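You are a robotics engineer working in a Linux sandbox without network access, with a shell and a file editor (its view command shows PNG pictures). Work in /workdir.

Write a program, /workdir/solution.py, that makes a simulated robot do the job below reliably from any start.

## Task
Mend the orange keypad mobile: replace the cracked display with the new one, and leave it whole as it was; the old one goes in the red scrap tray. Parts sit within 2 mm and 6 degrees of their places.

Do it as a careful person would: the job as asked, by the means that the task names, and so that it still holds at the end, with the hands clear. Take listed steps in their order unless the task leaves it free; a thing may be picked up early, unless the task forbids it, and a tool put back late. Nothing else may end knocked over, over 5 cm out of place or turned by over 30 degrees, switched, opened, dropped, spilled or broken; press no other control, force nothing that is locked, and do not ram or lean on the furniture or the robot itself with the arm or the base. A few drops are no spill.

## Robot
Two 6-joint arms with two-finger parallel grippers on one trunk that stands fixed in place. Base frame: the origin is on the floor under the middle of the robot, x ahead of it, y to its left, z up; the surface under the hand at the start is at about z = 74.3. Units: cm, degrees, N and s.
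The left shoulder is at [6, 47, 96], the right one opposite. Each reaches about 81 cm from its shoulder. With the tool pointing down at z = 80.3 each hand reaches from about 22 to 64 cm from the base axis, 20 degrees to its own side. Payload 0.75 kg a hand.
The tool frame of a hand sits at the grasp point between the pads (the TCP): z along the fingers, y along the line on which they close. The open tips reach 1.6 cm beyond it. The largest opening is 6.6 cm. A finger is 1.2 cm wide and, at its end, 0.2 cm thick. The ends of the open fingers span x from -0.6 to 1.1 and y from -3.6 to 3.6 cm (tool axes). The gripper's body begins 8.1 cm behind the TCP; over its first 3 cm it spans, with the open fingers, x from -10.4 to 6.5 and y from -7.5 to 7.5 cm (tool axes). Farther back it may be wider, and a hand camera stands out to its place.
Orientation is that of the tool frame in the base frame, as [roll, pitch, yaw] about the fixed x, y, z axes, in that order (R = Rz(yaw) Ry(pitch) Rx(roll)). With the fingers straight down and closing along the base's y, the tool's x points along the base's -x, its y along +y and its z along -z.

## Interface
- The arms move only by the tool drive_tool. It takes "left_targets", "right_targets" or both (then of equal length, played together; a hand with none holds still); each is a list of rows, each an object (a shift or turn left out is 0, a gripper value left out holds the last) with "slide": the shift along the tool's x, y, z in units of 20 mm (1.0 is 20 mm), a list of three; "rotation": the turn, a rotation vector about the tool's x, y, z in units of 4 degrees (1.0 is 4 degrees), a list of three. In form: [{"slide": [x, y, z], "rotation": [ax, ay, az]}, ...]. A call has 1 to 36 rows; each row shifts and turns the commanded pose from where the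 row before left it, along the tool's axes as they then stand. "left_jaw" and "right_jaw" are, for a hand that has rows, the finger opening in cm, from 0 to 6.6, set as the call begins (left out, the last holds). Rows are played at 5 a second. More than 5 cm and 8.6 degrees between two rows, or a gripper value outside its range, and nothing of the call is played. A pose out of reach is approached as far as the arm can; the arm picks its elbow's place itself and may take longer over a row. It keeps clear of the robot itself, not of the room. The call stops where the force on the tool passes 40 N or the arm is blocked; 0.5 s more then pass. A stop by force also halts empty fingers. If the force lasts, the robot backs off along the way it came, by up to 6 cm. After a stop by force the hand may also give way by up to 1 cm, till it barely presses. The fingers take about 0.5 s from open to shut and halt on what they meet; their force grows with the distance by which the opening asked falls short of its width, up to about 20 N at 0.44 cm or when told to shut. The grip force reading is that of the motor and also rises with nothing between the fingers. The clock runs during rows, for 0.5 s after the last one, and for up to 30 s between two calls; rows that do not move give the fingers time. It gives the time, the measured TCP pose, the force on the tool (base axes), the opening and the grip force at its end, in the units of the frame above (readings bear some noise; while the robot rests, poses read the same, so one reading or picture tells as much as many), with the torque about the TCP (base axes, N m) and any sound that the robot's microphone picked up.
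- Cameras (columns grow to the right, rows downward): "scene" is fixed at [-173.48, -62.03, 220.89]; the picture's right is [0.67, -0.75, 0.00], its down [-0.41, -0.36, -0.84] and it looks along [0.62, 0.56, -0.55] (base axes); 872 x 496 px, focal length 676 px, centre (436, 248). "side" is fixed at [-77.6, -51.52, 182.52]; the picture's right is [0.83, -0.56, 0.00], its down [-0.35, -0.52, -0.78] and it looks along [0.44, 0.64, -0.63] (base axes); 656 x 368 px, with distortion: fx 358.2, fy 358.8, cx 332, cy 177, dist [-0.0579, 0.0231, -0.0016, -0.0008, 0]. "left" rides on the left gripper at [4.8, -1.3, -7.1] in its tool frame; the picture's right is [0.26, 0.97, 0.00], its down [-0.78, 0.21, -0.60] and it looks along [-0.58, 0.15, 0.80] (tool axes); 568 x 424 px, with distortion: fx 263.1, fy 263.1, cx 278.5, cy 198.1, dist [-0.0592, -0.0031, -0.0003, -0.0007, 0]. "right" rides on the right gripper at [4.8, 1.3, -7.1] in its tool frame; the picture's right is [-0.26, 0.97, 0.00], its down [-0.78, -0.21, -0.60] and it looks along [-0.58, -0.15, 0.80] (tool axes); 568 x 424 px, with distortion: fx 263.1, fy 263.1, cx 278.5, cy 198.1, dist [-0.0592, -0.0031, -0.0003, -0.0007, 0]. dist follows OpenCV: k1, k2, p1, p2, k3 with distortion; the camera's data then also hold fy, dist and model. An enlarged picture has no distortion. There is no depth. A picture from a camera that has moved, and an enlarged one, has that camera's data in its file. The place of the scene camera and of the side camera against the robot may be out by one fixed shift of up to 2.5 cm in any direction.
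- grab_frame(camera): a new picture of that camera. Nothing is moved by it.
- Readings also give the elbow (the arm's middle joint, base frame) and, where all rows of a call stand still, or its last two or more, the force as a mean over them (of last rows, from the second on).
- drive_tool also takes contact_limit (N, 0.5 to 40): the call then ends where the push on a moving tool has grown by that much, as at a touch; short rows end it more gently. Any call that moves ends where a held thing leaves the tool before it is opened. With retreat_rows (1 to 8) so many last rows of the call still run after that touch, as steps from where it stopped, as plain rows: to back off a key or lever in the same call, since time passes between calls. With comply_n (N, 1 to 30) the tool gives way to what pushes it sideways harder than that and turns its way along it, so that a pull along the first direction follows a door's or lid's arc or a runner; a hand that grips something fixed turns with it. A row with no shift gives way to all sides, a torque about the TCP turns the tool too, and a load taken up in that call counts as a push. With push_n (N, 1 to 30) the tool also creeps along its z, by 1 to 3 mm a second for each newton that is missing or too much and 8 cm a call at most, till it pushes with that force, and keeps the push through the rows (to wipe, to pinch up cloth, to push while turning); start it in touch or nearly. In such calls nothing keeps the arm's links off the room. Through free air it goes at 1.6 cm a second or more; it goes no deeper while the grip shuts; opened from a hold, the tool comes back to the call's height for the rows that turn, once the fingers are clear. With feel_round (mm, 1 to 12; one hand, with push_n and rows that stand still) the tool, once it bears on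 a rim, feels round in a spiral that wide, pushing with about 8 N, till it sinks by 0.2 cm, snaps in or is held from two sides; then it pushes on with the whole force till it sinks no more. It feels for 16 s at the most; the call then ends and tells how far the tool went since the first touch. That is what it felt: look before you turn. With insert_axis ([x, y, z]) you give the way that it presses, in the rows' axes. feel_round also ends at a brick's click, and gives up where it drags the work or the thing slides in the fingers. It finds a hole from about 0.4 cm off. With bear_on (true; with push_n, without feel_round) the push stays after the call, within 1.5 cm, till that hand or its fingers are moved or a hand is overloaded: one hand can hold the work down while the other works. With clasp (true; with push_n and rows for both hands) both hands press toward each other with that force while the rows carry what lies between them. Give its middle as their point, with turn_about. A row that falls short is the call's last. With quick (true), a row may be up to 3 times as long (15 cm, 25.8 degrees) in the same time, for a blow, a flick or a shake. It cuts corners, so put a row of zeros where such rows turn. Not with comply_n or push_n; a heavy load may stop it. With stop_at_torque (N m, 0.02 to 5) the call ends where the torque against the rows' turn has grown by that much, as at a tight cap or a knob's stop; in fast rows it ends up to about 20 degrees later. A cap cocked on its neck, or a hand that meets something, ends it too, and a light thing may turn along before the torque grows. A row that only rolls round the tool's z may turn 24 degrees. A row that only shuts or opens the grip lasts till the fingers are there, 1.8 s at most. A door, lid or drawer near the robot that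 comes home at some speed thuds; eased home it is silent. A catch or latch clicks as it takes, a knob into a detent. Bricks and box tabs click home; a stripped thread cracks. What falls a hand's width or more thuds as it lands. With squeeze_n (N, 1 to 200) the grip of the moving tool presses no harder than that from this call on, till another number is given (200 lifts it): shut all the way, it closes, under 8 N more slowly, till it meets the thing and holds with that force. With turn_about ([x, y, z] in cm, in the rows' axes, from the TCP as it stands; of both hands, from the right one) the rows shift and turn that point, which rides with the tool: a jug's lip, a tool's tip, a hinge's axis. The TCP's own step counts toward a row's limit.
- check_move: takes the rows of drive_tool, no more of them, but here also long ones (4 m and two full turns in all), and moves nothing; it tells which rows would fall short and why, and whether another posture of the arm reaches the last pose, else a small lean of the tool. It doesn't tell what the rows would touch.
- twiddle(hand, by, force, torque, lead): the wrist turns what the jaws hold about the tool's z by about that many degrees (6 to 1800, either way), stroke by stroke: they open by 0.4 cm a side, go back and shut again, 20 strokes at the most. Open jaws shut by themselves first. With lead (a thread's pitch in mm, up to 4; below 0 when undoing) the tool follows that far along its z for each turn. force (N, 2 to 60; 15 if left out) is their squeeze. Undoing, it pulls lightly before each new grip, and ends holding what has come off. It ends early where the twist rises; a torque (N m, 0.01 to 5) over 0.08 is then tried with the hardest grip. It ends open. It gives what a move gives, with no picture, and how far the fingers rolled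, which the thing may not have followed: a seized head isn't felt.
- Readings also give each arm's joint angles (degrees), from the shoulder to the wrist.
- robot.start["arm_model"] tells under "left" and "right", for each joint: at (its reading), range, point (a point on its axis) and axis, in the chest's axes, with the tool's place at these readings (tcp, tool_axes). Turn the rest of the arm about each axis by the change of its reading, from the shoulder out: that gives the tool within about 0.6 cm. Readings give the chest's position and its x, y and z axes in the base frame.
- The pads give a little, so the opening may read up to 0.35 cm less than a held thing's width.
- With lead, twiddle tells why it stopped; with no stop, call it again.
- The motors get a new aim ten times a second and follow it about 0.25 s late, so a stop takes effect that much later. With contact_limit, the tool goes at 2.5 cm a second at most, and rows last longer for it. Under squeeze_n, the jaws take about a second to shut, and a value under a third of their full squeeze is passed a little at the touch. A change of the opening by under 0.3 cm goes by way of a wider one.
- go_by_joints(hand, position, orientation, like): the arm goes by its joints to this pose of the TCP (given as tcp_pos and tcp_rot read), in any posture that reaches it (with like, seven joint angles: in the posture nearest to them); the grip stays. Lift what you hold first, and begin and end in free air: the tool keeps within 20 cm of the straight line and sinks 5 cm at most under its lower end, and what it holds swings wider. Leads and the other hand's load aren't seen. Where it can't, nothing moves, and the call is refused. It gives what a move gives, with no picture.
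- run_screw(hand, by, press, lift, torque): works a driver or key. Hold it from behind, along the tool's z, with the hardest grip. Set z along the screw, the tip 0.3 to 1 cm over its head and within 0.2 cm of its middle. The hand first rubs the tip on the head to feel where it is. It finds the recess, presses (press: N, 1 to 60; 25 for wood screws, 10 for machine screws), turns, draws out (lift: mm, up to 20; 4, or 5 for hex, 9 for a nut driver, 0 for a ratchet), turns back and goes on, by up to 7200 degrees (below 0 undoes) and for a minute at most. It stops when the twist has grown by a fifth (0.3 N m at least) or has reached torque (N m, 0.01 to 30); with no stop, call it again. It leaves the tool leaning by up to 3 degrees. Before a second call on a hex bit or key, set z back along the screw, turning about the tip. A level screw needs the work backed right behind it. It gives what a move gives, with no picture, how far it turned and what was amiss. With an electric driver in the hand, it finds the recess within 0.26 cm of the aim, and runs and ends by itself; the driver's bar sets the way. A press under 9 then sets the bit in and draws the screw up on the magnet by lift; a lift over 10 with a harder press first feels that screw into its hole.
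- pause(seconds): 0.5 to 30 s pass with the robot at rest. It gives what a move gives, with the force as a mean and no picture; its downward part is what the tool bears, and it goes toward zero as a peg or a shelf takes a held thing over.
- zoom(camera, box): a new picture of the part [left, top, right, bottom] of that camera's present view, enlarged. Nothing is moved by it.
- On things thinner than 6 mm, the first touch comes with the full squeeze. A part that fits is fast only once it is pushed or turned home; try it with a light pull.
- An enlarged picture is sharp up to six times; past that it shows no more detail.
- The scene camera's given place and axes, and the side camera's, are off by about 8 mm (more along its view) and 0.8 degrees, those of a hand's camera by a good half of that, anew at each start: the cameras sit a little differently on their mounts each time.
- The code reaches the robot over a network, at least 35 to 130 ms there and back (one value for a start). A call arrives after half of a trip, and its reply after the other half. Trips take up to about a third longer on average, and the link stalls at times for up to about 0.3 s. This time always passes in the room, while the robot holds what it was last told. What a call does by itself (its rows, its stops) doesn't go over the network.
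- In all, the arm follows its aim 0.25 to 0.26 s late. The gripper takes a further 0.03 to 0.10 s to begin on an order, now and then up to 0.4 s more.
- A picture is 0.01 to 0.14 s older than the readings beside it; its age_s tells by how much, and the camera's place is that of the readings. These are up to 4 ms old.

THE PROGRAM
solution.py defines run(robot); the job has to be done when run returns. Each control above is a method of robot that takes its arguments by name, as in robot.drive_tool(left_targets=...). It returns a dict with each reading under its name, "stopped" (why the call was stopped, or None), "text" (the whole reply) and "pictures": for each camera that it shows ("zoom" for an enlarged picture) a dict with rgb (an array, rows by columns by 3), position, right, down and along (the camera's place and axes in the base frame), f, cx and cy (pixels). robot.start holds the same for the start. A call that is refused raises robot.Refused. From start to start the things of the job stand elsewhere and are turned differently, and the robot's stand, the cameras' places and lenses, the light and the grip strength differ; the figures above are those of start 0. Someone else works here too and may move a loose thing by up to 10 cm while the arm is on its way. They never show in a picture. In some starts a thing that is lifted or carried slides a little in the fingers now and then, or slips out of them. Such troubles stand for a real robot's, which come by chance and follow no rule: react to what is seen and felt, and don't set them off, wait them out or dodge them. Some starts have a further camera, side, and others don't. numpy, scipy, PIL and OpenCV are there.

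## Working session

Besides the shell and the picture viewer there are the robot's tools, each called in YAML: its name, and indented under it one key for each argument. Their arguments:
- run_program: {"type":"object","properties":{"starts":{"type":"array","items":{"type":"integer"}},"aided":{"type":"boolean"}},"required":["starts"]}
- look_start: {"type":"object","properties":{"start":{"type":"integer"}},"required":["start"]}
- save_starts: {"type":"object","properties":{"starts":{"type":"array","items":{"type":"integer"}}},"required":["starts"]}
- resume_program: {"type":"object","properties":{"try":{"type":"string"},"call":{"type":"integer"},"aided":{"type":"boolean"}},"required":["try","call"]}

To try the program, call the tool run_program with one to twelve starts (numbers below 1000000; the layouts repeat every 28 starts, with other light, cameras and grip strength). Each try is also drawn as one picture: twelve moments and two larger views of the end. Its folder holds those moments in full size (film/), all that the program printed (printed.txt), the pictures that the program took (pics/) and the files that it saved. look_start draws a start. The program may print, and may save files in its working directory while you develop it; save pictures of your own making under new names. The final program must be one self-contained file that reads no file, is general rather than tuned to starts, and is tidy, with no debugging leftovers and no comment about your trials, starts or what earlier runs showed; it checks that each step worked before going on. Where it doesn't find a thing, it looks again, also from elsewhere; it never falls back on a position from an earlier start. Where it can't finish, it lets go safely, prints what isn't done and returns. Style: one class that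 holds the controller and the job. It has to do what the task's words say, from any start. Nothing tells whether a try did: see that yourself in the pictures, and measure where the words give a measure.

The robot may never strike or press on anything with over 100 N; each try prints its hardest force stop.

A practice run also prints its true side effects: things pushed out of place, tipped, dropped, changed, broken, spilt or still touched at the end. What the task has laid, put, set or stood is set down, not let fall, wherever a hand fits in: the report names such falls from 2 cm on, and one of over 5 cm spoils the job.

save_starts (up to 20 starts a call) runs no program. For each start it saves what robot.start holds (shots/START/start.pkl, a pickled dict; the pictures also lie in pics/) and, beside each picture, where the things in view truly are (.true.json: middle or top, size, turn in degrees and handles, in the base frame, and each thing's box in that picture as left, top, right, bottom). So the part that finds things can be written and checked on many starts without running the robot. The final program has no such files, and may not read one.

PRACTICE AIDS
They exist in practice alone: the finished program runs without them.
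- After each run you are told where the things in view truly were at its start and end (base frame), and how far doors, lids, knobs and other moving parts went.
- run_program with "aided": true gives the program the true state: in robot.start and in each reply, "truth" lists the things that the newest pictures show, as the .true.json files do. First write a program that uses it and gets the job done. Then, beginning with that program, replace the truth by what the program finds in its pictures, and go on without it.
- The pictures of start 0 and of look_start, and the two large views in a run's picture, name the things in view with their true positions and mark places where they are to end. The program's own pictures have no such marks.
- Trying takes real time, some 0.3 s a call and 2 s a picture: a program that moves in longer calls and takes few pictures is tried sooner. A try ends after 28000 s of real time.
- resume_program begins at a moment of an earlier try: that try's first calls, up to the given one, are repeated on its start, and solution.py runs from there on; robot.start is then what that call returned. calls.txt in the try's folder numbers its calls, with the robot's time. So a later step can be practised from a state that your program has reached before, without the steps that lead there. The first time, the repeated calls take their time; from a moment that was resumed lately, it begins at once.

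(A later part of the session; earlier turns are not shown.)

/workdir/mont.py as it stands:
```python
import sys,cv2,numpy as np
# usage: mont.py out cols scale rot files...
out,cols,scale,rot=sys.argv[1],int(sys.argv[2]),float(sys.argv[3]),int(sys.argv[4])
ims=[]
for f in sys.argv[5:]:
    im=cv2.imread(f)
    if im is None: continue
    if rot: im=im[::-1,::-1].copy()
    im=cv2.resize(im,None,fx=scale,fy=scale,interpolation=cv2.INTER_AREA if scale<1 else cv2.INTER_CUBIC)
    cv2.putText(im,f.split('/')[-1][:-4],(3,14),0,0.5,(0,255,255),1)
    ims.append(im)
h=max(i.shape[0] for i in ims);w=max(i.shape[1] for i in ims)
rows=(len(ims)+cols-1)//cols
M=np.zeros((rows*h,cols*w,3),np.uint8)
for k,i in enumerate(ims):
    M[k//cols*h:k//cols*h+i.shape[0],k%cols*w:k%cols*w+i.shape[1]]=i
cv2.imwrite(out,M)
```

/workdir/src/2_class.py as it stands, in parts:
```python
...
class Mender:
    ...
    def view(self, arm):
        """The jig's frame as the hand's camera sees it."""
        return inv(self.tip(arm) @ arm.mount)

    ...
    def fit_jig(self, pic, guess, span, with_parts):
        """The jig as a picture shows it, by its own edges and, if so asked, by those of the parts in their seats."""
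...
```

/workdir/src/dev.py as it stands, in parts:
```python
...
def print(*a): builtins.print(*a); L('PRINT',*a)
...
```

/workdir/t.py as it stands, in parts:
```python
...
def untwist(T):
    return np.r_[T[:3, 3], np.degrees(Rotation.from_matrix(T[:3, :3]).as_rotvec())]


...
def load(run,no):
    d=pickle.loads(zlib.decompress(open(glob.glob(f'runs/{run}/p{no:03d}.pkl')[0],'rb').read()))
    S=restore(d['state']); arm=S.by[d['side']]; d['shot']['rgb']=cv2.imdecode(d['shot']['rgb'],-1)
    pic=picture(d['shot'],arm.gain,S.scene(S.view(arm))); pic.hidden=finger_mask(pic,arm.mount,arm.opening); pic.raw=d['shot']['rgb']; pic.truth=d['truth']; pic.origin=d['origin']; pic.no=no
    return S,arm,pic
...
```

```bash
cd /workdir && sed -n 801,1084p src/2_class.py; cat src/dev.py
```

```text
            raise RuntimeError(f'the fingers missed the {part.title}')
        arm.held, arm.gripped, arm.grasp = part, arm.opening, inv(self.tip(arm)) @ part.T
        arm.hold, was, part.place, part.grip = self.command(arm, arm.q), part.place, 'hand', grip
        # Its own catch may hold though no snap was heard, and its pop must not be put down to the one under it.
        self.clicks += self.clicks == part.clicks - 1
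        if not self.lift(arm, 0.8):
            self.let_go(arm, was)
            raise RuntimeError(f'the {part.title} does not come free')
        if part.clicks:
            self.clicks = min(self.clicks, part.clicks - 1)
        part.failed.clear()
        self.measure_held(arm)
        return True

    def reach_round(self, arm, part, goal):
        """Lowers the open fingers round a part; round a thin one, till their tips touch what is under them."""
        # On the main board the tips come down on the board itself, so they feel how high it lies.
        feels = part.name == 'board' and part.place == 'loose'
        self.glide(arm, [shift(z=1.4) @ goal], 0.5)
        for _ in range(4):
            over = self.settle(arm, goal)
            if -0.17 < over < (0.7 if feels else 0.3) and norm(gap(goal, self.tip(arm))[:2]) < 0.3:
                break
        else:
            raise RuntimeError(f'the fingers do not get to the {part.title}')
        if part.low < 0.2 and over < 0.11 and self.depth(self.heights(), goal, finger_points(arm.opening)) > -0.15:
            self.swing(arm, goal[2, 3] - 0.3, 0.1, 2)
        elif feels and over > 0.2:
            part.T = shift(z=over) @ part.T

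    @staticmethod
    def landmarks(part):
        """Points on the jig's rim that a picture of a part's seat should take in."""
        return [(part.seat[0, 3] + x, y, 0) for x in (-3, 3) for y in (-3.8, 3.8)]

    @staticmethod
    def underside(part):
        lo, hi = part.shape.low, part.shape.high
        return np.array([(x, y, 0) for x in np.linspace(lo[0], hi[0], 14) for y in np.linspace(lo[1], hi[1], 7)])

    def carry(self, arm, goal):
        """Lifts the held part and carries it to above a pose, as low as what lies on the way allows."""
        part = arm.held
        hand = apply(inv(arm.grasp), np.vstack([finger_points(arm.opening), HAND_BODY]))
        heights = grown(self.heights(part), 0.7)
        # The phone's pins stand over its shell, and on its way the arm keeps its height to a centimetre only.
        heights[heights > 0.8] = np.maximum(heights[heights > 0.8], 1.3)
        heights = np.maximum(heights, MAT + 1.6)
        way = gap(part.T, goal)
        count = int(max(norm(way[:2]), norm(way[3:]) / 6)) + 2
        poses = np.array([between(part.T, goal, share) for share in np.linspace(0, 1, count)])
        z = poses[:, 2, 3] + self.depth(heights, poses, np.vstack([self.underside(part), hand])) + CLEARANCE
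        poses[:, 2, 3] = [z[max(i - 1, 0):i + 4].max() for i in range(count)]
        tips = poses @ inv(arm.grasp)
        if poses[0, 2, 3] > part.T[2, 3] + 0.2:
            self.glide(arm, tips[:1], 0.7)
            if poses[0, 2, 3] > part.T[2, 3] + 0.25 and not self.lift(arm, poses[0, 2, 3] - part.T[2, 3]):
                raise RuntimeError(f'the {part.title} is caught')
        self.glide(arm, tips[1:], 1.3)

    def let_go(self, arm, place):
        part, arm.held = arm.held, None
        part.place = place
        self.relax(arm, arm.gripped + (0.8 if part.name in ('old', 'new') else 1.0), 4)
        self.rise(arm, 2)

    def set_down(self, arm, goal, place):
        """Lowers the held part onto the mat or the tray's floor, lets go and checks that it lies there."""
        part = arm.held
        self.measure_held(arm)
        if self.settle(arm, shift(z=-0.1) @ goal @ inv(arm.grasp), 0.3) > 0.8:
            self.clutter[height_map([(part.shape, part.T)]) > MAT] = 1
            raise RuntimeError(f'something is in the way under the {part.title}')
        self.let_go(arm, place)
        fit = self.measure(arm, self.close_up(arm, part, 0.8), part, [part.T, goal], (0.4, 0.4, 0.2, 2, 2, 4), 0.5, (0, -4, 4))
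        if not fit.good:
            self.lose(part, 'does not lie where it was set down')
        part.T = fit.pose

    def put_on_mat(self, arm, goal):
        """Sets the held part down at the goal, or at another spot if that is no longer free."""
        part = arm.held
        for _ in range(3):
            if goal is not None:
                self.carry(arm, goal)
                self.overview(arm)
            heights = grown(self.heights(part), 0.35)
            spots, costs = self.free_spots(part, heights)
            if goal is not None and any(norm(gap(spot, goal)[:2]) < 0.8 for spot in spots):
                return self.set_down(arm, goal, 'mat')
            grip = Record(**{**vars(part.grip), 'T': inv(arm.grasp)})
            move = self.best_move(part, [grip], 'mat', spots, costs, heights)
            if move is None:
                break
            goal = move.goal
        raise RuntimeError(f'there is no room on the mat for the {part.title}')

    def put_in_tray(self, arm, goal):
        part, tray = arm.held, self.parts['tray']
        self.carry(arm, shift(z=0.01) @ goal)
        self.glide(arm, [shift(z=tray.T[2, 3] + tray.shape.high[2] + 1 - part.T[2, 3]) @ self.tip(arm)])
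        pic = self.photograph(arm)
        self.fix(arm, pic, 0.6)
        fit = self.measure_loose(arm, pic, tray, tray.T, 1.2)
        if not fit.good or fit.share < 0.6:
            self.lose(tray, 'is not where it was')
        goal, tray.T = fit.pose @ inv(tray.T) @ goal, fit.pose
        self.glide(arm, [shift(z=part.T[2, 3] - goal[2, 3]) @ goal @ inv(arm.grasp)], 0.5)
        self.set_down(arm, goal, 'tray')

    def misfit(self, part, T=None):
        """How far a part is off its seat: sideways at its worst corner, and the heights of middle and top corner."""
        corners = box_corners(part.shape.low, part.shape.high * (1, 1, 0)) * (1, 1, 0)
        error = apply(inv(part.seat) @ (part.T if T is None else T), corners) - corners
        return Record(side=norm(error[:, :2], axis=1).max(), height=error[:, 2].mean(), top=error[:, 2].max())

    def sight_seat(self, arm):
        pic = self.close_up(arm, arm.held, 0.3, self.landmarks(arm.held))
        if not self.fix(arm, pic):
            self.fix(arm, self.photograph(arm), 0.6)
        self.measure_held(arm, pic)

    def insert(self, arm):
        """Lowers the held part into its seat; where it lands on the rim, lifts it, looks again and tries anew."""
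        part = arm.held
        if part.shape.high[0] > 6:
            # A long part hides the jig, so the last look at that is taken from beside it.
            for y in np.copysign(4.5, part.T[1, 3]) * np.array([1, -1]):
                beside = shift(y=y) @ part.seat
                if np.isfinite(self.strain(arm, beside @ inv(arm.grasp))):
                    self.carry(arm, beside)
                    self.overview(arm)
                    break
        self.carry(arm, part.seat)
        self.sight_seat(arm)
        for attempt in range(10):
            angle = np.radians(137 * attempt)
            aside = 0.08 * (attempt > 1) * np.array([np.cos(angle), np.sin(angle)])
            home = part.seat @ inv(arm.grasp)
            self.settle(arm, shift(*aside, part.rim + 0.15) @ home, 0.05)
            if self.lower(arm, home[2, 3] - 0.05) < part.rim - 0.1 and part.clicks:
                self.bear_down(arm, 0.3)
            self.sight_seat(arm)
            miss = self.misfit(part)
            low = miss.height < min(0.24 + PROUD * bool(part.clicks), part.rim - 0.1)
            if miss.side < 0.2 and low or part.clicks and self.clicks >= part.clicks:
                self.let_go(arm, 'loose')
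                part.unchecked = True
                self.inspect(arm, part)
                return
            self.lift(arm, max(part.rim + 0.9 - miss.height, 0.4))
        raise RuntimeError(f'the {part.title} does not go into its seat')

    def click_home(self, part):
        """Presses frame or cover home with both fingertips. If it stays high, what is under it has to be checked."""
        top = part.seat[2, 3] + (part.shape.high[2] if part.name == 'cover' else 1.15)
        heights = grown(self.heights(), 0.35)
        for x in (0.9, 1.6) if part.name == 'frame' else (0, -2.5, 2.5):
            point = shift(x, 0, top + 0.1)
            grips = [Record(arm=arm, T=hand_pose(direction, lean), cost=abs(lean - 15) / 12 + (arm is not self.active))
                     for arm in self.arms for direction in (0, 180) for lean in LEANS[:5]]
            grip = min(grips, key=lambda g: g.cost + self.cost(g, point[None], heights, True)[0])
            arm = grip.arm
            self.travel(arm, shift(z=2) @ point @ grip.T, 4.2)
            self.inspect(arm, part)
            if part.place != 'seat':
                return
            self.settle(arm, point @ grip.T, 0.15)
            for degrees in (0.3, 0.8, 1.4, 2.2):
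                if self.clicks < part.clicks or degrees < 2:
                    self.bear_down(arm, degrees)
            self.rise(arm, 1.5, 0.3)
            if self.clicks >= part.clicks:
                part.T, part.unchecked, self.clicks = part.seat, False, part.clicks
                return
        # The snap may have gone unheard.
        self.check_seat(part, PROUD)
        if part.place == 'seat':
            self.clicks = part.clicks
        else:
            for name in ['board'] if part.name == 'frame' else STACK[1:4]:
                self.parts[name].unchecked = True

    def back_off(self):
        """After a failed step: sets down what the hand still holds, opens it and takes it up."""
        arm = self.active
        for attempt in range(4 if arm else 0):
            try:
                if arm.held and attempt == 0:
                    self.put_on_mat(arm, None)
                elif arm.held:
                    part = arm.held
                    self.lower(arm, self.tip(arm)[2, 3] + self.depth(self.heights(part), part.T, self.underside(part)))
                    self.let_go(arm, 'lost')
                self.relax(arm, max(arm.opening, arm.gripped + 0.6))
                self.rise(arm, max(3.5 - self.tip(arm)[2, 3], 0.5))
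                return self.take_aim(arm)
            except (RuntimeError, self.robot.Refused) as trouble:
                print(f'Backing off: {trouble}.')

    # ---------------------------------------------------------------- the job

    def bring(self, part, place):
        """One move of a part toward its place."""
        for leeway in (1, 1, 2, 4):
            move = self.plan(part, place, self.reservations(part)) or self.plan(part, place)
            if move is None and part.place == 'seat':
                raise RuntimeError(f'there is no way to move the {part.title}')
            if move is None:
                self.lose(part, 'cannot be taken as it seems to lie')
            if self.pick(part, move.grip, leeway):
                break
        else:
            self.lose(part, 'seems to lie otherwise at each look')
        if move.place == 'seat':
            self.insert(move.grip.arm)
        elif move.place == 'tray':
            self.put_in_tray(move.grip.arm, move.goal)
        else:
            self.put_on_mat(move.grip.arm, move.goal)

    def unfinished(self):
        """The parts that are not yet as they are to end, in the order of the work."""
        return [part for part in (self.parts[name] for name in ['old', 'new'] + STACK[::-1])
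                if part.place != ('tray' if part.name == 'old' else 'seat') or self.clicks < part.clicks
                or part.unchecked]

    @staticmethod
    def on_phone(part):
        foot = apply(part.T, Mender.underside(part))
        return part.place == 'seat' or (np.abs(foot[:, :2]) < (6.8, 2.9)).all(1).any()

    def step(self):
        """Does the next thing that the state of the work calls for."""
        for thing in self.parts.values():
            if thing.place == 'lost' and (thing.name != 'tray' or self.parts['old'].place != 'tray'):
                return self.find(thing)
        part, frame = self.unfinished()[0], self.parts['frame']
        if part.place == 'seat' and part.clicks:
            return self.click_home(part)
        in_the_way = [other for other in map(self.parts.get, ABOVE[part.name]) if self.on_phone(other)]
        if not in_the_way and part.place == 'seat' and part.unchecked:
            return self.check_seat(part, 0.7 * part.rim)
        if not in_the_way:
            return self.bring(part, 'tray' if part.name == 'old' else 'seat')
        # A frame that is not held by its catch would come up with the parts in its pockets.
        if in_the_way[0].name in STACK[1:4] and frame.place == 'seat' and self.clicks < frame.clicks:
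            return self.click_home(frame)
        return self.bring(in_the_way[0], 'mat')

    def mend(self):
        self.find_phone()
        self.survey()
        failures = 0
        for _ in range(STEPS):
            if not self.unfinished():
                return
            try:
                self.step()
            except (RuntimeError, self.robot.Refused) as trouble:
                print(f'Trying again: {trouble}.')
                self.back_off()
                failures += 1
                if failures > FAILURES:
                    raise
        raise RuntimeError('the work does not get on')

    def work(self):
        try:
            self.mend()
            print('The new display is in, the phone is closed and the cracked display lies in the tray.')
        except (RuntimeError, self.robot.Refused) as trouble:
            left = ', '.join(part.title for part in self.unfinished())
            print(f'Not finished: {trouble}. Not in place: {left or "nothing"}.')
        try:
            self.back_off()
            if self.active:
                self.retire(self.active)
        except (RuntimeError, self.robot.Refused) as trouble:
            print(f'The hand could not be taken clear: {trouble}.')


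def run(robot):
    Mender(robot).work()


# ================= development wrapper
import pickle,time,builtins,traceback
np.set_printoptions(precision=2,suppress=True,linewidth=220)
def L(*a):
    with open('log.txt','a') as f: builtins.print(*a,file=f)
def print(*a): builtins.print(*a); L('PRINT',*a)
WORDS=(('cover','back cover'),('frame','middle frame'),('board','main board'),('battery','battery'),('speaker','speaker'),('camera','camera module'),('old','cracked'),('new','new display'),('shell','front shell'),('tray','scrap tray'))
class Spy:
    def __init__(s,r): s.r=r; s.start=r.start; s.Refused=r.Refused; s.n=0; s.last=r.start; s.time=0; s.truth=r.start.get('truth'); s.shot=None
    def __getattr__(s,name):
        f=getattr(s.r,name)
        def call(**k):
            s.n+=1; r=f(**k); s.time=r.get('time',s.time)
            if name in ('grab_frame','zoom'): s.shot=list(r['pictures'].values())[0]; s.truth=r.get('truth')
            else: s.last=r
            extra=[l[:250] for l in r['text'].split('\n') if l.startswith(('heard','stopped','row')) ]
            if r.get('stopped') or extra: L('  !',s.time,r.get('stopped'),extra)
            return r
        return call
def overlay(pic,scene,moving,text):
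    im=np.clip(pic.rgb,0,255).astype(np.uint8).copy()
    for c in cv2.findContours(pic.hidden,cv2.RETR_LIST,cv2.CHAIN_APPROX_SIMPLE)[0]: cv2.polylines(im,[c],True,(120,120,0))
    e=visible_edges(pic,scene,moving)
    if len(e.X):
        r,found,_=edge_offsets(pic,e,2)
        for uv,g in zip(e.uv,found&(abs(r)<1)): cv2.circle(im,tuple(int(v) for v in uv.round()),1,(0,255,0) if g else (255,0,255),-1)
    cv2.putText(im,text,(3,14),0,.5,(255,255,0)); return im
class Dev(Mender):
    def __init__(s,robot):
        s.nv=0; s.moves=[]; s.origin=None; super().__init__(Spy(robot))
        t=s.true().get('shell'); s.origin=t and t['centre']
    def true(s):
        tr=s.robot.truth; out={}
        for t in (tr.get('things',[]) if isinstance(tr,dict) else tr or []):
            for key,word in WORDS:
                if 'centre' in t and word in t['name']: out[key]=t
        return out
    def T(s,name):
        t=s.true().get(name); o=s.origin
        if not t or not o: return ''
        return f"TRUE {o[1]-t['centre'][1]:.1f},{t['centre'][0]-o[0]:.1f} z{t['foot_top_z'][0]-76.3:.1f}..{t['foot_top_z'][1]-76.3:.1f} y{t['yaw']+90:.0f} t{t.get('tilt')}"
    def state(s): return dict(estimate=s.estimate,covariance=s.covariance,arms=[{k:(v.name if k=='held' and v else v) for k,v in vars(a).items()} for a in s.arms],active=s.active and s.active.side,
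        parts={n:dict(T=p.T,place=p.place,**({'grip':{**vars(p.grip),'arm':p.grip.arm.side}} if hasattr(p,'grip') else {})) for n,p in s.parts.items()},ribs=s.ribs.astype('f2'),clutter=s.clutter.astype('f2'),mat_seen=s.mat_seen,off_mat=s.off_mat,clicks=s.clicks)
    def photograph(s,arm,box=None):
        pic=super().photograph(arm,box); s.nv+=1; pic.no=s.nv; shot=dict(s.robot.shot); shot['rgb']=cv2.imencode('.png',shot['rgb'])[1]
        import zlib; open(f'p{s.nv:03d}.pkl','wb').write(zlib.compress(pickle.dumps(dict(shot=shot,side=arm.side,state=s.state(),truth=s.true(),origin=s.origin)),1))
        return pic
    def save(s,pic,scene,moving,tag): cv2.imwrite(f'v{pic.no:03d}{tag}.jpg',overlay(pic,scene,moving,f'{pic.no} {tag}')[:,:,::-1])
    def fix(s,arm,pic,span=None,guess=None):
        before=s.tip(arm); ok=super().fix(arm,pic,span,guess); sc=s.scene(s.view(arm)); mv=[0]+[i+1 for i,p in enumerate(s.known()) if p.place=='seat']
        e=visible_edges(pic,sc,mv); n=0
        if len(e.X): r,f,_=edge_offsets(pic,e,2); n=int((f&(abs(r)<1)).sum())
        L(f'   p{pic.no} fix',arm.side[0],'ok' if ok else 'FAILED',f'{n}/{len(e.X)} jump',gap(before,s.tip(arm)),'tip',s.tip(arm)[:3,3]); s.save(pic,sc,mv,'fix'); return ok
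    def measure(s,arm,pic,part,*a,**k):
        f=super().measure(arm,pic,part,*a,**k); sc=s.scene(s.view(arm),but=part)
        L(f'   p{pic.no} see {part.name}','ok' if f.good else 'BAD',f'sh{f.share:.2f} n{f.count} col{f.colours:.2f}',untwist(f.pose),'d',untwist(inv(part.T)@f.pose),s.T(part.name)); s.save(pic,sc+[(part.shape,f.T)],[len(sc)],part.name); return f
    def calibrate(s,arm):
        m=arm.mount; ok=super().calibrate(arm); L('mount',arm.side,ok,arm.mount[:3,3]-m[:3,3]); return ok
    def glide(s,arm,goals,step=1.5,opening=None):
        q0=arm.q; super().glide(arm,goals,step,opening); e=gap(goals[-1],s.tip(arm))
        s.moves.append((arm.side,step,bool(arm.held),q0,s.joints(arm,goals[-1]),arm.q,inverse(arm,arm.aim),e))
    def play(s,arm,commands,opening=None):
        q0=arm.q; super().play(arm,commands,opening)
        if len(commands)==1: s.steps.append((arm.side,commands[0]-q0-sag(q0),arm.q-q0))
        if s.verbose and arm.held: L('      ->',untwist(inv(arm.held.seat)@arm.held.T),'did',arm.q-q0,'F',s.robot.last[arm.side+'_force'][2])
    steps=[]
    verbose=False
    def insert(s,arm):
        L('  insert',s.robot.time); s.verbose=True
        try: return super().insert(arm)
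        finally: s.verbose=False
    def pick(s,part,grip,leeway):
        L(f'== pick {part.name} from {part.place} t={s.robot.time} call {s.robot.n} cpu {time.process_time():.0f}',grip.arm.side,'at',grip.T[:3,3],'dir %.0f lean %.0f cost %.1f'%(heading(grip.T),np.degrees(np.arcsin(grip.T[2,0])),grip.cost))
        ok=super().pick(part,grip,leeway); a=grip.arm
        if ok: L('  held w',a.opening,'grasp off',untwist(grip.T@a.grasp),'clicks',s.clicks)
        return ok
    def relax(s,arm,opening=None,rows=3):
        super().relax(arm,opening,rows)
        if opening==0: L('  shut w',arm.opening,'tip',s.tip(arm)[:3,3])
    def settle(s,arm,goal,*a,**k):
        n=s.robot.n; m=super().settle(arm,goal,*a,**k); L('     settle',s.robot.n-n,gap(goal,s.tip(arm))); return m
    def carry(s,arm,goal): L('  carry to',untwist(goal)); super().carry(arm,goal)
    def let_go(s,arm,place): L('  let go',untwist(arm.held.T),'F',s.robot.last[arm.side+'_force']); super().let_go(arm,place)
    def bear_down(s,arm,d): super().bear_down(arm,d); L('  bear',d,'tip',s.tip(arm)[:3,3],'F',s.robot.last[arm.side+'_force'],'clicks',s.clicks)
    def check_seat(s,part,t): L('  check',part.name,s.robot.time); super().check_seat(part,t); L('  checked',part.place)
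    def take_aim(s,arm):
        t,T=s.robot.time,s.tip(arm); super().take_aim(arm); L('  aim %.1f s'%(s.robot.time-t),gap(T,s.tip(arm)))
    def dump(s):
        for a in s.arms: L(a.side,'leads',a.leads[0],a.leads[1])
        pickle.dump(s.steps,open('steps.pkl','wb'))
        L('END t',s.robot.time,'calls',s.robot.n,'pics',s.nv,'cpu %.0f'%time.process_time(),'jig',s.estimate[:4]); pickle.dump((s.moves,s.state()),open('moves.pkl','wb'))
def run(robot):
    S=Dev(robot)
    try: S.work()
    except Exception: print(traceback.format_exc())
    finally: S.dump()
```

```bash
cd /workdir && cat v.sh w.sh off.sh src/off.py && grep -n "p14[3-9] \|p15[0-4] \|PRINT" runs/036_start18/log.txt | cut -c1-200 | tail -50
```

```text
# sh v.sh RUN 'start pattern' 'end pattern' [max lines] [grep -v args]
awk -v a="$2" -v b="$3" -v m="${4:-60}" '!f&&index($0,a){f=1;print;next} f{print; if(index($0,b))exit}' runs/$1/log.txt | grep -v -e '->' ${5:+-e "$5"} | head -${4:-60} | sed 's/  */ /g; s/ d \[.*TRUE/ T/; s/ d \[.*//; s/ F \[.*, / F/; s/\[ /[/g; s/ call [0-9]* cpu [0-9]*//; s/None //; s/\([ []-\?\)0\./\1./g' | cut -c1-120
# like v.sh, but keeps only the last 'see' line of each picture and drops good fixes
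awk -v a="$2" -v b="$3" '!f&&index($0,a){f=1;print;next} f{print; if(index($0,b))exit}' runs/$1/log.txt | grep -v -e '->' -e 'fix . ok' -e '  aim ' | python3 -c "
import sys,re
out=[]
for l in sys.stdin:
    m=re.match(r'\s+(p\d+) see (\w+) \w+ sh(\S+) n(\d+) col(\S+)',l)
    if m:
        sc=float(m[3])+.5*float(m[5])
        if out and out[-1][0]==m[1]:
            if sc>out[-1][1]: out[-1]=(m[1],sc,l)
            continue
        out.append((m[1],sc,l))
    else: out.append((None,0,l))
for o in out: sys.stdout.write(o[2])
" | head -${4:-40} | sed 's/  */ /g; s/ d \[.*TRUE/ T/; s/ d \[.*//; s/ F \[.*, / F/; s/\[ /[/g; s/ call [0-9]* cpu [0-9]*//; s/None //; s/\([ []-\?\)0\./\1./g; s/PRINT Trying again/!!/' | cut -c1-120
cat src/1_base.py src/2_class.py src/dev.py src/off.py > t.py; cat >> t.py; python3 t.py
import zlib,glob,sys
def L(*a): builtins.print(*a)
print=builtins.print
def restore(st,start=0):
    d=pickle.load(open(f'shots/{start}/start.pkl','rb'))
    S=Mender(Record(start=d,Refused=ValueError)); S.estimate=st['estimate']; S.covariance=st['covariance']
    for a,b in zip(S.arms,st['arms']): a.__dict__.update(b); a.held=a.held and S.parts[a.held]
    by={a.side:a for a in S.arms}; S.active=by.get(st['active']); S.by=by
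    for n,p in st['parts'].items():
        S.parts[n].__dict__.update(p)
        if 'grip' in p: S.parts[n].grip=Record(**{**p['grip'],'arm':by[p['grip']['arm']]})
    S.clutter=st['clutter'].astype('f4'); S.ribs=st.get('ribs',st['clutter']*np.nan).astype('f4'); S.mat_seen=st['mat_seen']; S.off_mat=st.get('off_mat',S.off_mat); S.clicks=st['clicks']
    return S
def load(run,no):
    d=pickle.loads(zlib.decompress(open(glob.glob(f'runs/{run}/p{no:03d}.pkl')[0],'rb').read()))
    S=restore(d['state']); arm=S.by[d['side']]; d['shot']['rgb']=cv2.imdecode(d['shot']['rgb'],-1)
    pic=picture(d['shot'],arm.gain,S.scene(S.view(arm))); pic.hidden=finger_mask(pic,arm.mount,arm.opening); pic.raw=d['shot']['rgb']; pic.truth=d['truth']; pic.origin=d['origin']; pic.no=no
    return S,arm,pic
def final(run): 
    m,st=pickle.load(open(glob.glob(f'runs/{run}/moves.pkl')[0],'rb')); return restore(st),m
def rect(pic,T,z,xr,yr,s=80,step=1):
    xs=np.arange(xr[0],xr[1],1/s); ys=np.arange(yr[1],yr[0],-1/s)
    im=np.clip(sample(pic.rgb,project(pic,apply(T,np.stack([*np.meshgrid(xs,ys),np.full((len(ys),len(xs)),z)],-1)))),0,255).astype('u1')
    for x in np.arange(np.ceil(xr[0]),xr[1],step):
        u=int(round((x-xr[0])*s)); im[::6,min(u,im.shape[1]-1)]=(255,0,0); cv2.putText(im,f'{x:g}',(u+2,11),0,.4,(255,255,0))
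    for y in np.arange(np.ceil(yr[0]+1e-6),yr[1],step):
        v=int(round((yr[1]-y)*s)); im[min(v,len(im)-1),::6]=(255,0,0); cv2.putText(im,f'{y:g}',(2,v-2),0,.4,(255,255,0))
    return im
def tile(ims,cols,out='m.png'):
    h=max(i.shape[0] for i in ims);w=max(i.shape[1] for i in ims); rows=(len(ims)+cols-1)//cols
    M=np.zeros((rows*h,cols*w,3),np.uint8)
    for k,i in enumerate(ims): M[k//cols*h:k//cols*h+i.shape[0],k%cols*w:k%cols*w+i.shape[1]]=i
    cv2.imwrite(out,M[:,:,::-1])
def mapimg(S,extra=(),s=2,text=''):
    H=S.heights(extra=extra,surroundings=False); im=np.zeros(H.shape+(3,),'u1'); c=np.fmax(S.clutter,S.ribs)
    im[np.isnan(c)]=(40,40,40); im[c<.3]=(60,110,170); im[c>=.3]=(150,60,60); im[S.off_mat>0]//=2
    m=H>MAT+.05; im[m]=np.clip(120+(H[m,None]+2)*30,0,255)
    im=cv2.resize(im[::-1],None,fx=s,fy=s,interpolation=0); cv2.putText(im,text,(3,14),0,.5,(255,255,0)); return im
def residuals(pic,S,arm,part,T):
    """mean outward residual (cm) of each solid's edges, by side, with xy/yaw refitted at the known height"""
    view=S.view(arm); others=S.scene(view,but=part); k=len(others)
    f=refine(pic,others+[(part.shape,view@T)],[k],view@T,(.2,.2,.001,.01,.01,2),(6,4,2)); sc=others+[(part.shape,f.T)]
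    e=visible_edges(pic,sc,[k]); r,found,_=edge_offsets(pic,e,5); P=apply(inv(f.T),e.X); sh=part.shape
    i=norm(P[:,None]-sh.points[None],axis=2).argmin(1); out=np.cross(sh.directions[i],[0,0,1.])
    px=((project(pic,e.X+1e-3*out@f.T[:3,:3].T)-e.uv)*e.normal).sum(1)*1e3; d=r/px; res={}
    for o in np.unique(sh.owners[i]):
        for name,v in (('+x',(1,0,0)),('-x',(-1,0,0)),('+y',(0,1,0)),('-y',(0,-1,0))):
            m=(sh.owners[i]==o)&(out@np.array(v)>.7)&found
            if m.sum()>1: res[f'{o}{name}']=round(float(np.median(d[m])),3)
    return res,overlay(pic,sc,[k],str(pic.no))
35:PRINT Trying again: the back cover was dropped.
62:PRINT Trying again: the back cover is not where it was.
113:PRINT Trying again: the fingers do not get to the back cover.
123:PRINT Trying again: the fingers do not get to the back cover.
133:PRINT Trying again: the fingers do not get to the back cover.
141:PRINT Trying again: the back cover is not where it was.
256:PRINT Trying again: the speaker was dropped.
324:PRINT Trying again: the cracked display was dropped.
362:PRINT Trying again: the new display was dropped.
450:PRINT Trying again: the main board was dropped.
465:   p143 see board ok sh0.85 n131 col0.91 [-1.24 -9.41 -0.23  1.91 -0.93 -0.42] d [-0.05  0.02 -0.03 -0.25 -0.43 -0.42] TRUE -1.2,-9.4 z-0.2..0.5 y0 t1
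471:   p144 fix l ok 117/184 jump [ 0.11 -0.09  0.12  0.03 -0.12 -0.12] tip [ 1.33 -4.49  2.55]
474:   p145 fix l ok 116/118 jump [-0.    0.05  0.01 -0.07  0.37  0.26] tip [1.28 0.17 2.53]
475:   p145 see board ok sh0.82 n126 col0.78 [-0.09  0.14  2.25  0.09 -0.48  0.41] d [ 0.02 -0.01  0.04  0.25 -0.79 -0.05] TRUE -0.1,0.2 z2.2..2.7 y0 t1
488:   p146 fix l ok 217/221 jump [ 0.02 -0.01 -0.   -0.02  0.2  -0.04] tip [ 1.32 -0.08  1.35]
489:   p146 see board ok sh0.90 n138 col0.69 [-0.07 -0.08  1.12 -0.75  1.28  0.29] d [-0.02  0.02  0.01 -0.69  0.59  0.15] TRUE -0.1,-0.1 z0.9..1.7 y0 t2
491:   p147 fix l ok 245/251 jump [ 0.02 -0.    0.01 -0.03  0.05 -0.06] tip [ 1.18 -0.21  3.16]
492:   p147 see board ok sh0.85 n153 col0.82 [ 0.04  0.06  1.03  1.45  2.44 -0.47] d [ 0.12  0.15 -0.08  2.21  1.16 -0.73] TRUE 0.0,0.0 z0.9..1.3 y0 t0
494:   p148 fix l ok 484/595 jump [ 0.   -0.02  0.01  0.05 -0.06  0.01] tip [0.39 0.54 3.64]
495:   p148 see board ok sh0.80 n180 col0.69 [ 0.03  0.02  0.9   1.43 -0.16  0.39] d [ 0.03  0.02 -0.    1.43 -0.16  0.39] TRUE 0.0,0.0 z0.9..1.3 y0 t0
496:   p149 fix l ok 202/247 jump [-0.17 -0.42  0.05 -0.51 -0.06 -0.13] tip [ 0.53 -2.41  4.17]
497:   p149 see board ok sh0.81 n95 col0.78 [0.24 0.   1.12 1.37 0.45 0.27] d [0.24 0.   0.22 1.37 0.45 0.27] TRUE 0.0,0.0 z0.9..1.3 y0 t0
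500:   p150 fix l ok 300/317 jump [ 0.12  0.41 -0.1   0.35  0.17  0.24] tip [1.69 0.5  4.43]
501:   p151 see board ok sh0.88 n198 col0.85 [0.06 0.05 0.98 0.4  0.06 0.14] d [-0.17  0.05 -0.14 -0.98 -0.39 -0.13] TRUE 0.0,0.0 z0.9..1.3 y0 t0
504:   p152 see board ok sh0.85 n134 col0.76 [ 0.2   0.28  1.78  0.94 -0.02 -0.08] d [-0.03 -0.09 -0.05 -0.13  0.49 -0.05] TRUE 0.2,0.3 z1.7..2.4 y0 t1
510:   p153 fix l ok 320/333 jump [ 0.03  0.08  0.03  0.02 -0.27 -0.09] tip [1.21 4.63 2.59]
513:   p154 fix l ok 159/163 jump [-0.03 -0.05 -0.04 -0.08  0.18  0.  ] tip [ 1.34 -0.17  2.15]
514:   p154 see board ok sh0.90 n141 col0.73 [ 0.07 -0.17  1.8  -0.36 -0.06  0.1 ] d [-0.   -0.    0.01 -0.09 -0.15  0.06] TRUE 0.1,-0.2 z1.8..2.3 y0 t0
538:PRINT Trying again: the phone does not look as it should.
578:PRINT Trying again: the phone does not look as it should.
623:PRINT Trying again: the phone does not look as it should.
665:PRINT Trying again: the phone does not look as it should.
710:PRINT Trying again: the phone does not look as it should.
712:PRINT Not finished: the phone does not look as it should. Not in place: main board, middle frame, camera module, speaker, battery, back cover.
```

```bash
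cd /workdir && sed -n 526,545p runs/036_start18/log.txt | cut -c1-200; sed -n 570,580p runs/036_start18/log.txt | cut -c1-200; ls runs/036_start18 | grep v1[45][0-9]
```

```text
      -> [-0.04 -0.05  0.07 -0.29  0.14 -0.1 ] did [-0.01  0.03 -0.03 -0.   -0.01 -0.01] F 1.7
      -> [-0.04 -0.06  0.02 -0.29  0.14 -0.11] did [-0.01  0.03  0.04 -0.01 -0.07  0.02] F 1.3
   p155 fix l ok 237/245 jump [-0.    0.01  0.02 -0.02  0.1   0.03] tip [ 1.23 -0.06  1.28]
   p155 see board ok sh0.89 n139 col0.69 [-0.03 -0.03  1.03 -0.36  0.83 -0.21] d [ 0.01  0.02  0.09 -0.05  0.59 -0.13] TRUE 0.0,0.0 z0.9..1.4 y0 t0
  let go [-0.03 -0.03  1.03 -0.36  0.83 -0.21] F [-2.8, 3.2, 1.3]
   p156 fix l ok 277/284 jump [ 0.02 -0.02 -0.02 -0.03  0.01  0.01] tip [ 1.11 -0.09  3.15]
   p156 see board ok sh0.83 n156 col0.78 [-0.01  0.07  1.02  1.34  2.09 -0.43] d [ 0.02  0.1  -0.    1.71  1.26 -0.2 ] TRUE 0.0,0.0 z0.9..1.3 y0 t0
  check board 1022.9
   p157 fix l ok 499/582 jump [-0.01  0.    0.01  0.1   0.02 -0.04] tip [0.25 0.48 3.54]
   p157 see board ok sh0.81 n180 col0.68 [-0.    0.03  0.89  1.39 -0.11  0.36] d [-0.    0.03 -0.01  1.39 -0.11  0.36] TRUE 0.0,0.0 z0.9..1.3 y0 t0
   p158 fix l FAILED 0/250 jump [0. 0. 0. 0. 0. 0.] tip [ 0.65 -2.03  4.13]
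   p159 fix l FAILED 1/283 jump [0. 0. 0. 0. 0. 0.] tip [ 0.65 -2.03  4.13]
PRINT Trying again: the phone does not look as it should.
  aim 0.8 s [ 0.02  0.    0.01  0.1  -0.1  -0.02]
== pick board from loose t=1037.8 call 675 cpu 347 left at [1.2  0.   0.23] dir 0 lean 15 cost 0.0
   p160 fix l ok 307/339 jump [-0.02 -0.    0.01 -0.06 -0.02  0.  ] tip [1.19 0.   4.49]
   p161 see board ok sh0.92 n198 col0.83 [-0.    0.04  0.93  0.38  0.26  0.18] d [-0.    0.04  0.03  0.38  0.26  0.18] TRUE 0.0,0.0 z0.9..1.3 y0 t0
     settle 4 [ 0.   -0.02  0.08 -0.23  0.02  0.06]
  shut w 3.01 tip [1.27 0.03 1.24]
   p162 see board ok sh0.92 n144 col0.78 [ 0.31  0.33  2.02  0.73 -0.18 -0.21] d [ 0.05 -0.01 -0.01 -0.44  0.23 -0.34] TRUE 0.3,0.4 z1.9..2.6 y0 t1
  let go [-0.04 -0.03  1.   -0.56  0.74 -0.17] F [-3.3, 2.6, 2.3]
   p166 fix l ok 285/292 jump [ 0.02 -0.02  0.02 -0.01  0.01 -0.  ] tip [ 1.12 -0.03  3.17]
   p166 see board ok sh0.82 n156 col0.80 [-0.03  0.05  1.    1.63  1.78 -0.31] d [ 0.01  0.08  0.01  2.19  1.05 -0.12] TRUE 0.0,0.0 z0.9..1.3 y0 t0
  check board 1072.0
   p167 fix l ok 519/598 jump [ 0.01  0.    0.    0.1   0.02 -0.04] tip [0.44 0.62 3.67]
   p167 see board ok sh0.81 n182 col0.70 [-0.01  0.01  0.89  1.24  0.01  0.33] d [-0.01  0.01 -0.01  1.24  0.01  0.33] TRUE 0.0,0.0 z0.9..1.3 y0 t0
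   p168 fix l FAILED 1/252 jump [0. 0. 0. 0. 0. 0.] tip [ 0.54 -1.97  4.28]
   p169 fix l FAILED 0/287 jump [0. 0. 0. 0. 0. 0.] tip [ 0.54 -1.97  4.28]
PRINT Trying again: the phone does not look as it should.
  aim 0.8 s [ 0.02 -0.    0.03  0.   -0.1  -0.01]
== pick board from loose t=1086.8 call 719 cpu 356 left at [1.2  0.   0.23] dir 0 lean 15 cost 0.0
v140board.jpg
v141board.jpg
v141fix.jpg
v142board.jpg
v143board.jpg
v144fix.jpg
v145board.jpg
v145fix.jpg
v146board.jpg
v146fix.jpg
v147board.jpg
v147fix.jpg
v148board.jpg
v148fix.jpg
v149board.jpg
v149fix.jpg
v150fix.jpg
v151board.jpg
v152board.jpg
v153fix.jpg
v154board.jpg
v154fix.jpg
v155board.jpg
v155fix.jpg
v156board.jpg
v156fix.jpg
v157board.jpg
v157fix.jpg
v158fix.jpg
v159fix.jpg
```

```bash
cd /workdir && python3 mont.py m.png 2 1 0 runs/036_start18/v149fix.jpg runs/036_start18/v158fix.jpg runs/036_start18/v159fix.jpg
```

```text
(no output)
```

View /workdir/m.png

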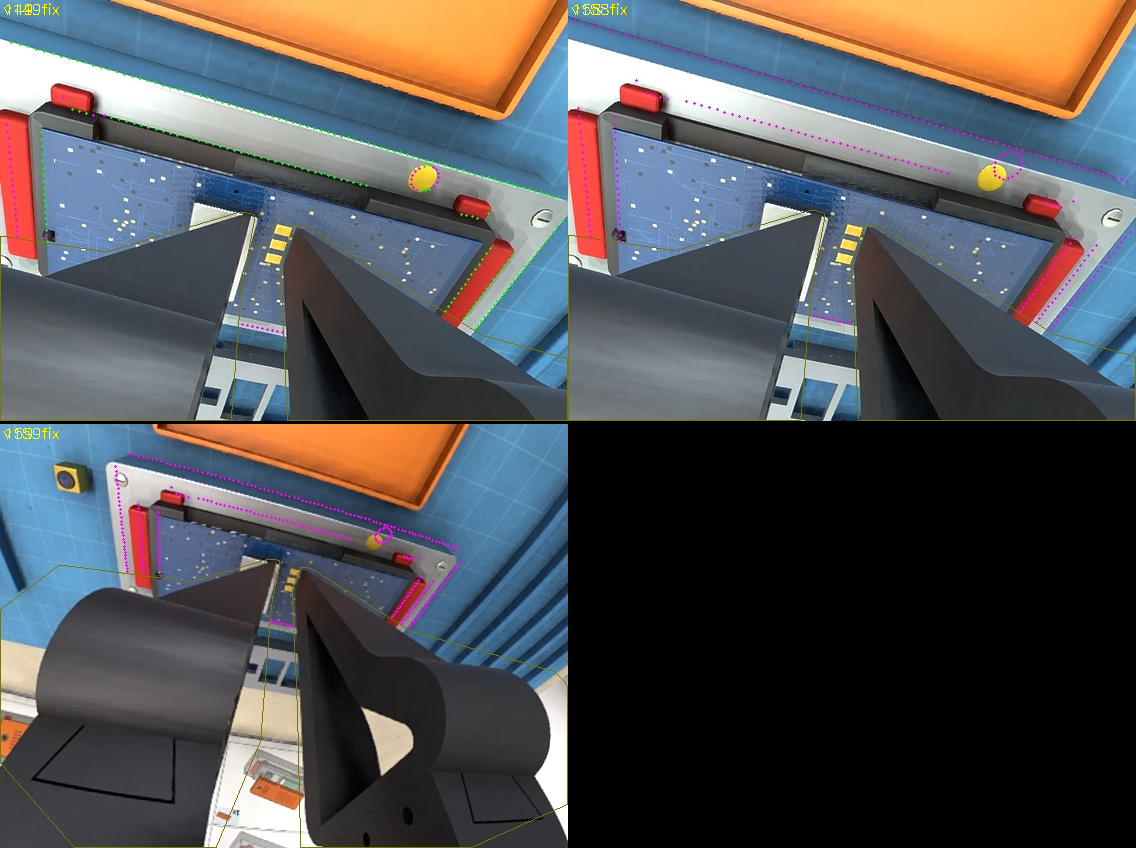

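```bash
cd /workdir && sh off.sh <<'E'
for no in (149,158,159,168):
    S,arm,pic=load('036_start18',no)
    g=S.view(arm); print(no,'way',arm.way)
    for span in (0.25+min(arm.way,40)/80,1.2):
        f=S.fit_jig(pic,g,span,True); print('  ',span,'%.2f'%f.share,f.count,f.sure,untwist(inv(g)@f.T))
E
```

```text
149 way 46.2124085706431
   0.75 0.80 202 True [ 0.18  0.46 -0.05  0.43  0.49  0.27]
   1.2 0.43 214 False [ 0.36  0.38  0.24  0.55 -0.04  0.11]
158 way 46.65853101601205
   0.75 0.42 220 False [0.35 0.38 0.2  0.35 0.08 0.16]
   1.2 0.42 220 False [0.35 0.39 0.2  0.36 0.09 0.16]
159 way 0.0
   0.25 0.77 207 True [ 0.17  0.48 -0.09  0.22  0.86  0.4 ]
   1.2 0.51 277 False [0.36 0.38 0.26 0.57 0.02 0.15]
168 way 47.072507726274495
   0.75 0.42 225 False [0.37 0.36 0.18 0.32 0.03 0.04]
   1.2 0.42 225 False [0.37 0.36 0.18 0.33 0.03 0.04]
```

```bash
cd /workdir && for f in runs/0[23]*_start*/log.txt; do n=$(grep -c 'slipped' $f); if [ $n -gt 0 ]; then echo "## $f"; grep -n -B7 -m1 'slipped' $f | grep -v -e '->' | sed 's/  */ /g' | cut -c1-170; fi; done | head -90
```

```text
## runs/026_start0/log.txt
142- shut w 2.99 tip [ -2.91 -16.47 -1.47]
143- p62 see board ok sh0.52 n65 col0.17 [ -3.94 -16.47 -0.75 -0.37 0.66 0.35] d [-0.05 0.04 0.05 0.05 0.83 -0.19] TRUE -3.8,-16.5 z-1.1..-0.5 y0 t1
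144- p62 see board ok sh0.46 n54 col0.19 [ -3.92 -16.11 -0.74 -0.12 5.01 0.75] d [-0.03 0.4 0.06 0.32 5.18 0.23] TRUE -3.8,-16.5 z-1.1..-0.5 y0 t1
145- held w 2.99 grasp off [ 0.07 0.05 0.07 -0.25 1.03 0.24] clicks 0
146- insert 311.2
147- carry to [0. 0. 0.9 0. 0. 0. ]
148- ! 317.1 stopped in row 21 (right hand): the held thing left the tool; the commanded pose is now the measured one ['stopped in row 21 (right hand): the held thing lef
149:PRINT Trying again: the main board slipped out of the fingers.
## runs/031_start11/log.txt
85- p41 see board ok sh0.86 n139 col0.44 [-0.01 0.01 0.98 -0.04 0.07 0.12] d [-0.01 0.01 0.08 -0.04 0.07 0.12] TRUE 0.0,0.0 z0.9..1.3 y0 t0
86- settle 4 [ 0.03 0.06 0.09 0.49 0.22 -0.32]
87- shut w 3.01 tip [1.16 0.05 1.3 ]
88- p42 see board ok sh0.85 n101 col0.51 [-0.14 0.16 1.77 0.17 0.4 -0.34] d [-0.06 0.05 0.15 -0.33 0.22 -0.3 ] TRUE -0.1,0.2 z1.6..2.1 y0 t1
89- held w 3.01 grasp off [-0.02 -0.01 0.02 -0.92 -0.09 0.04] clicks 0
90- carry to [ 3.75 -16.25 -2. 0. 0. 0. ]
91- ! 206.1 stopped in row 12 (right hand): the held thing left the tool; the commanded pose is now the measured one ['stopped in row 12 (right hand): the held thing left
92:PRINT Trying again: the main board slipped out of the fingers.
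## runs/032_start1/log.txt
234- ! 475.6 stopped in row 1 (right hand): the held thing left the tool; the commanded pose is now the measured one ['stopped in row 1 (right hand): the held thing left 
235:PRINT Trying again: the main board slipped out of the fingers.
## runs/032_start11/log.txt
101- p46 see old ok sh0.92 n195 col0.49 [ 3.19 0.01 0.35 0.19 0.12 -0.02] d [-0.01 0.01 0.05 0.19 0.12 -0.02] TRUE 3.2,0.0 z0.3..0.8 y0 t0
102- settle 3 [-0.11 0.01 0. -0.02 0.3 0.04]
103- shut w 4.09 tip [3.09 0.04 0.57]
104- p47 see old ok sh0.91 n163 col0.53 [2.94 0.28 1.37 0.41 0.4 0.14] d [-0.04 0.04 0.25 -0.2 -0.18 0.16] TRUE 2.9,0.3 z1.5..2.1 y0 t1
105- held w 4.09 grasp off [ 0.06 -0. 0.1 -0.27 -0.27 -0.06] clicks 0
106- carry to [ 20.03 -12.9 -1.59 -0.4 -0.27 -3.11]
107- ! 234.9 stopped in row 9 (right hand): the held thing left the tool; the commanded pose is now the measured one ['stopped in row 9 (right hand): the held thing left 
108:PRINT Trying again: the cracked display slipped out of the fingers.
## runs/034_start7/log.txt
36- settle 2 [ 0.03 0.02 0.01 0.11 -0.2 0.16]
37- shut w 3.89 tip [-2.9 0.02 1.58]
38- p22 see battery ok sh0.81 n146 col0.73 [-2.8 0.1 1.69 0.17 2.25 0.16] d [-0.11 -0.01 -0.03 -0.39 2.79 0.21] TRUE -2.8,0.1 z1.7..2.8 y0 t1
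39- held w 3.89 grasp off [-0.03 -0.03 0.09 -0.6 2.69 0.02] clicks 1
40- carry to [ 8.25 -15.5 -2. 0. 0. 0. ]
41- ! 119.3 stopped in row 13 (left hand): the held thing left the tool; the commanded pose is now the measured one ['stopped in row 13 (left hand): the held thing left t
42- aim 0.8 s [-0.11 0.11 0.03 0. -0. 0.1 ]
43:PRINT Trying again: the battery slipped out of the fingers.
## runs/035_start14/log.txt
237- p82 fix l FAILED 24/116 jump [0. 0. 0. 0. 0. 0.] tip [-0.04 -0.17 2.42]
238- p83 fix l FAILED 13/97 jump [0. 0. 0. 0. 0. 0.] tip [-0.04 -0.17 2.42]
239- p82 see frame BAD sh0.32 n85 col0.20 [ 0.06 -0.04 1.85 -0.65 -4.9 -0.29] d [-0.01 0.14 -0.13 -0.6 -5.13 0.1 ] TRUE 0.0,0.0 z0.5..1.9 y0 t0
240- p82 see frame BAD sh0.41 n94 col0.28 [ 0.06 0.43 1.83 -0.27 -4.72 -0.14] d [-0.01 0.6 -0.15 -0.22 -4.95 0.26] TRUE 0.0,0.0 z0.5..1.9 y0 t0
241- ! 499.3 stopped in row 1 (left hand): the held thing left the tool; the commanded pose is now the measured one ['stopped in row 1 (left hand): the held thing left th
242- aim 0.8 s [-0.02 -0.02 -0. -0.1 0.1 -0.02]
243:PRINT Trying again: the middle frame slipped out of the fingers.
```

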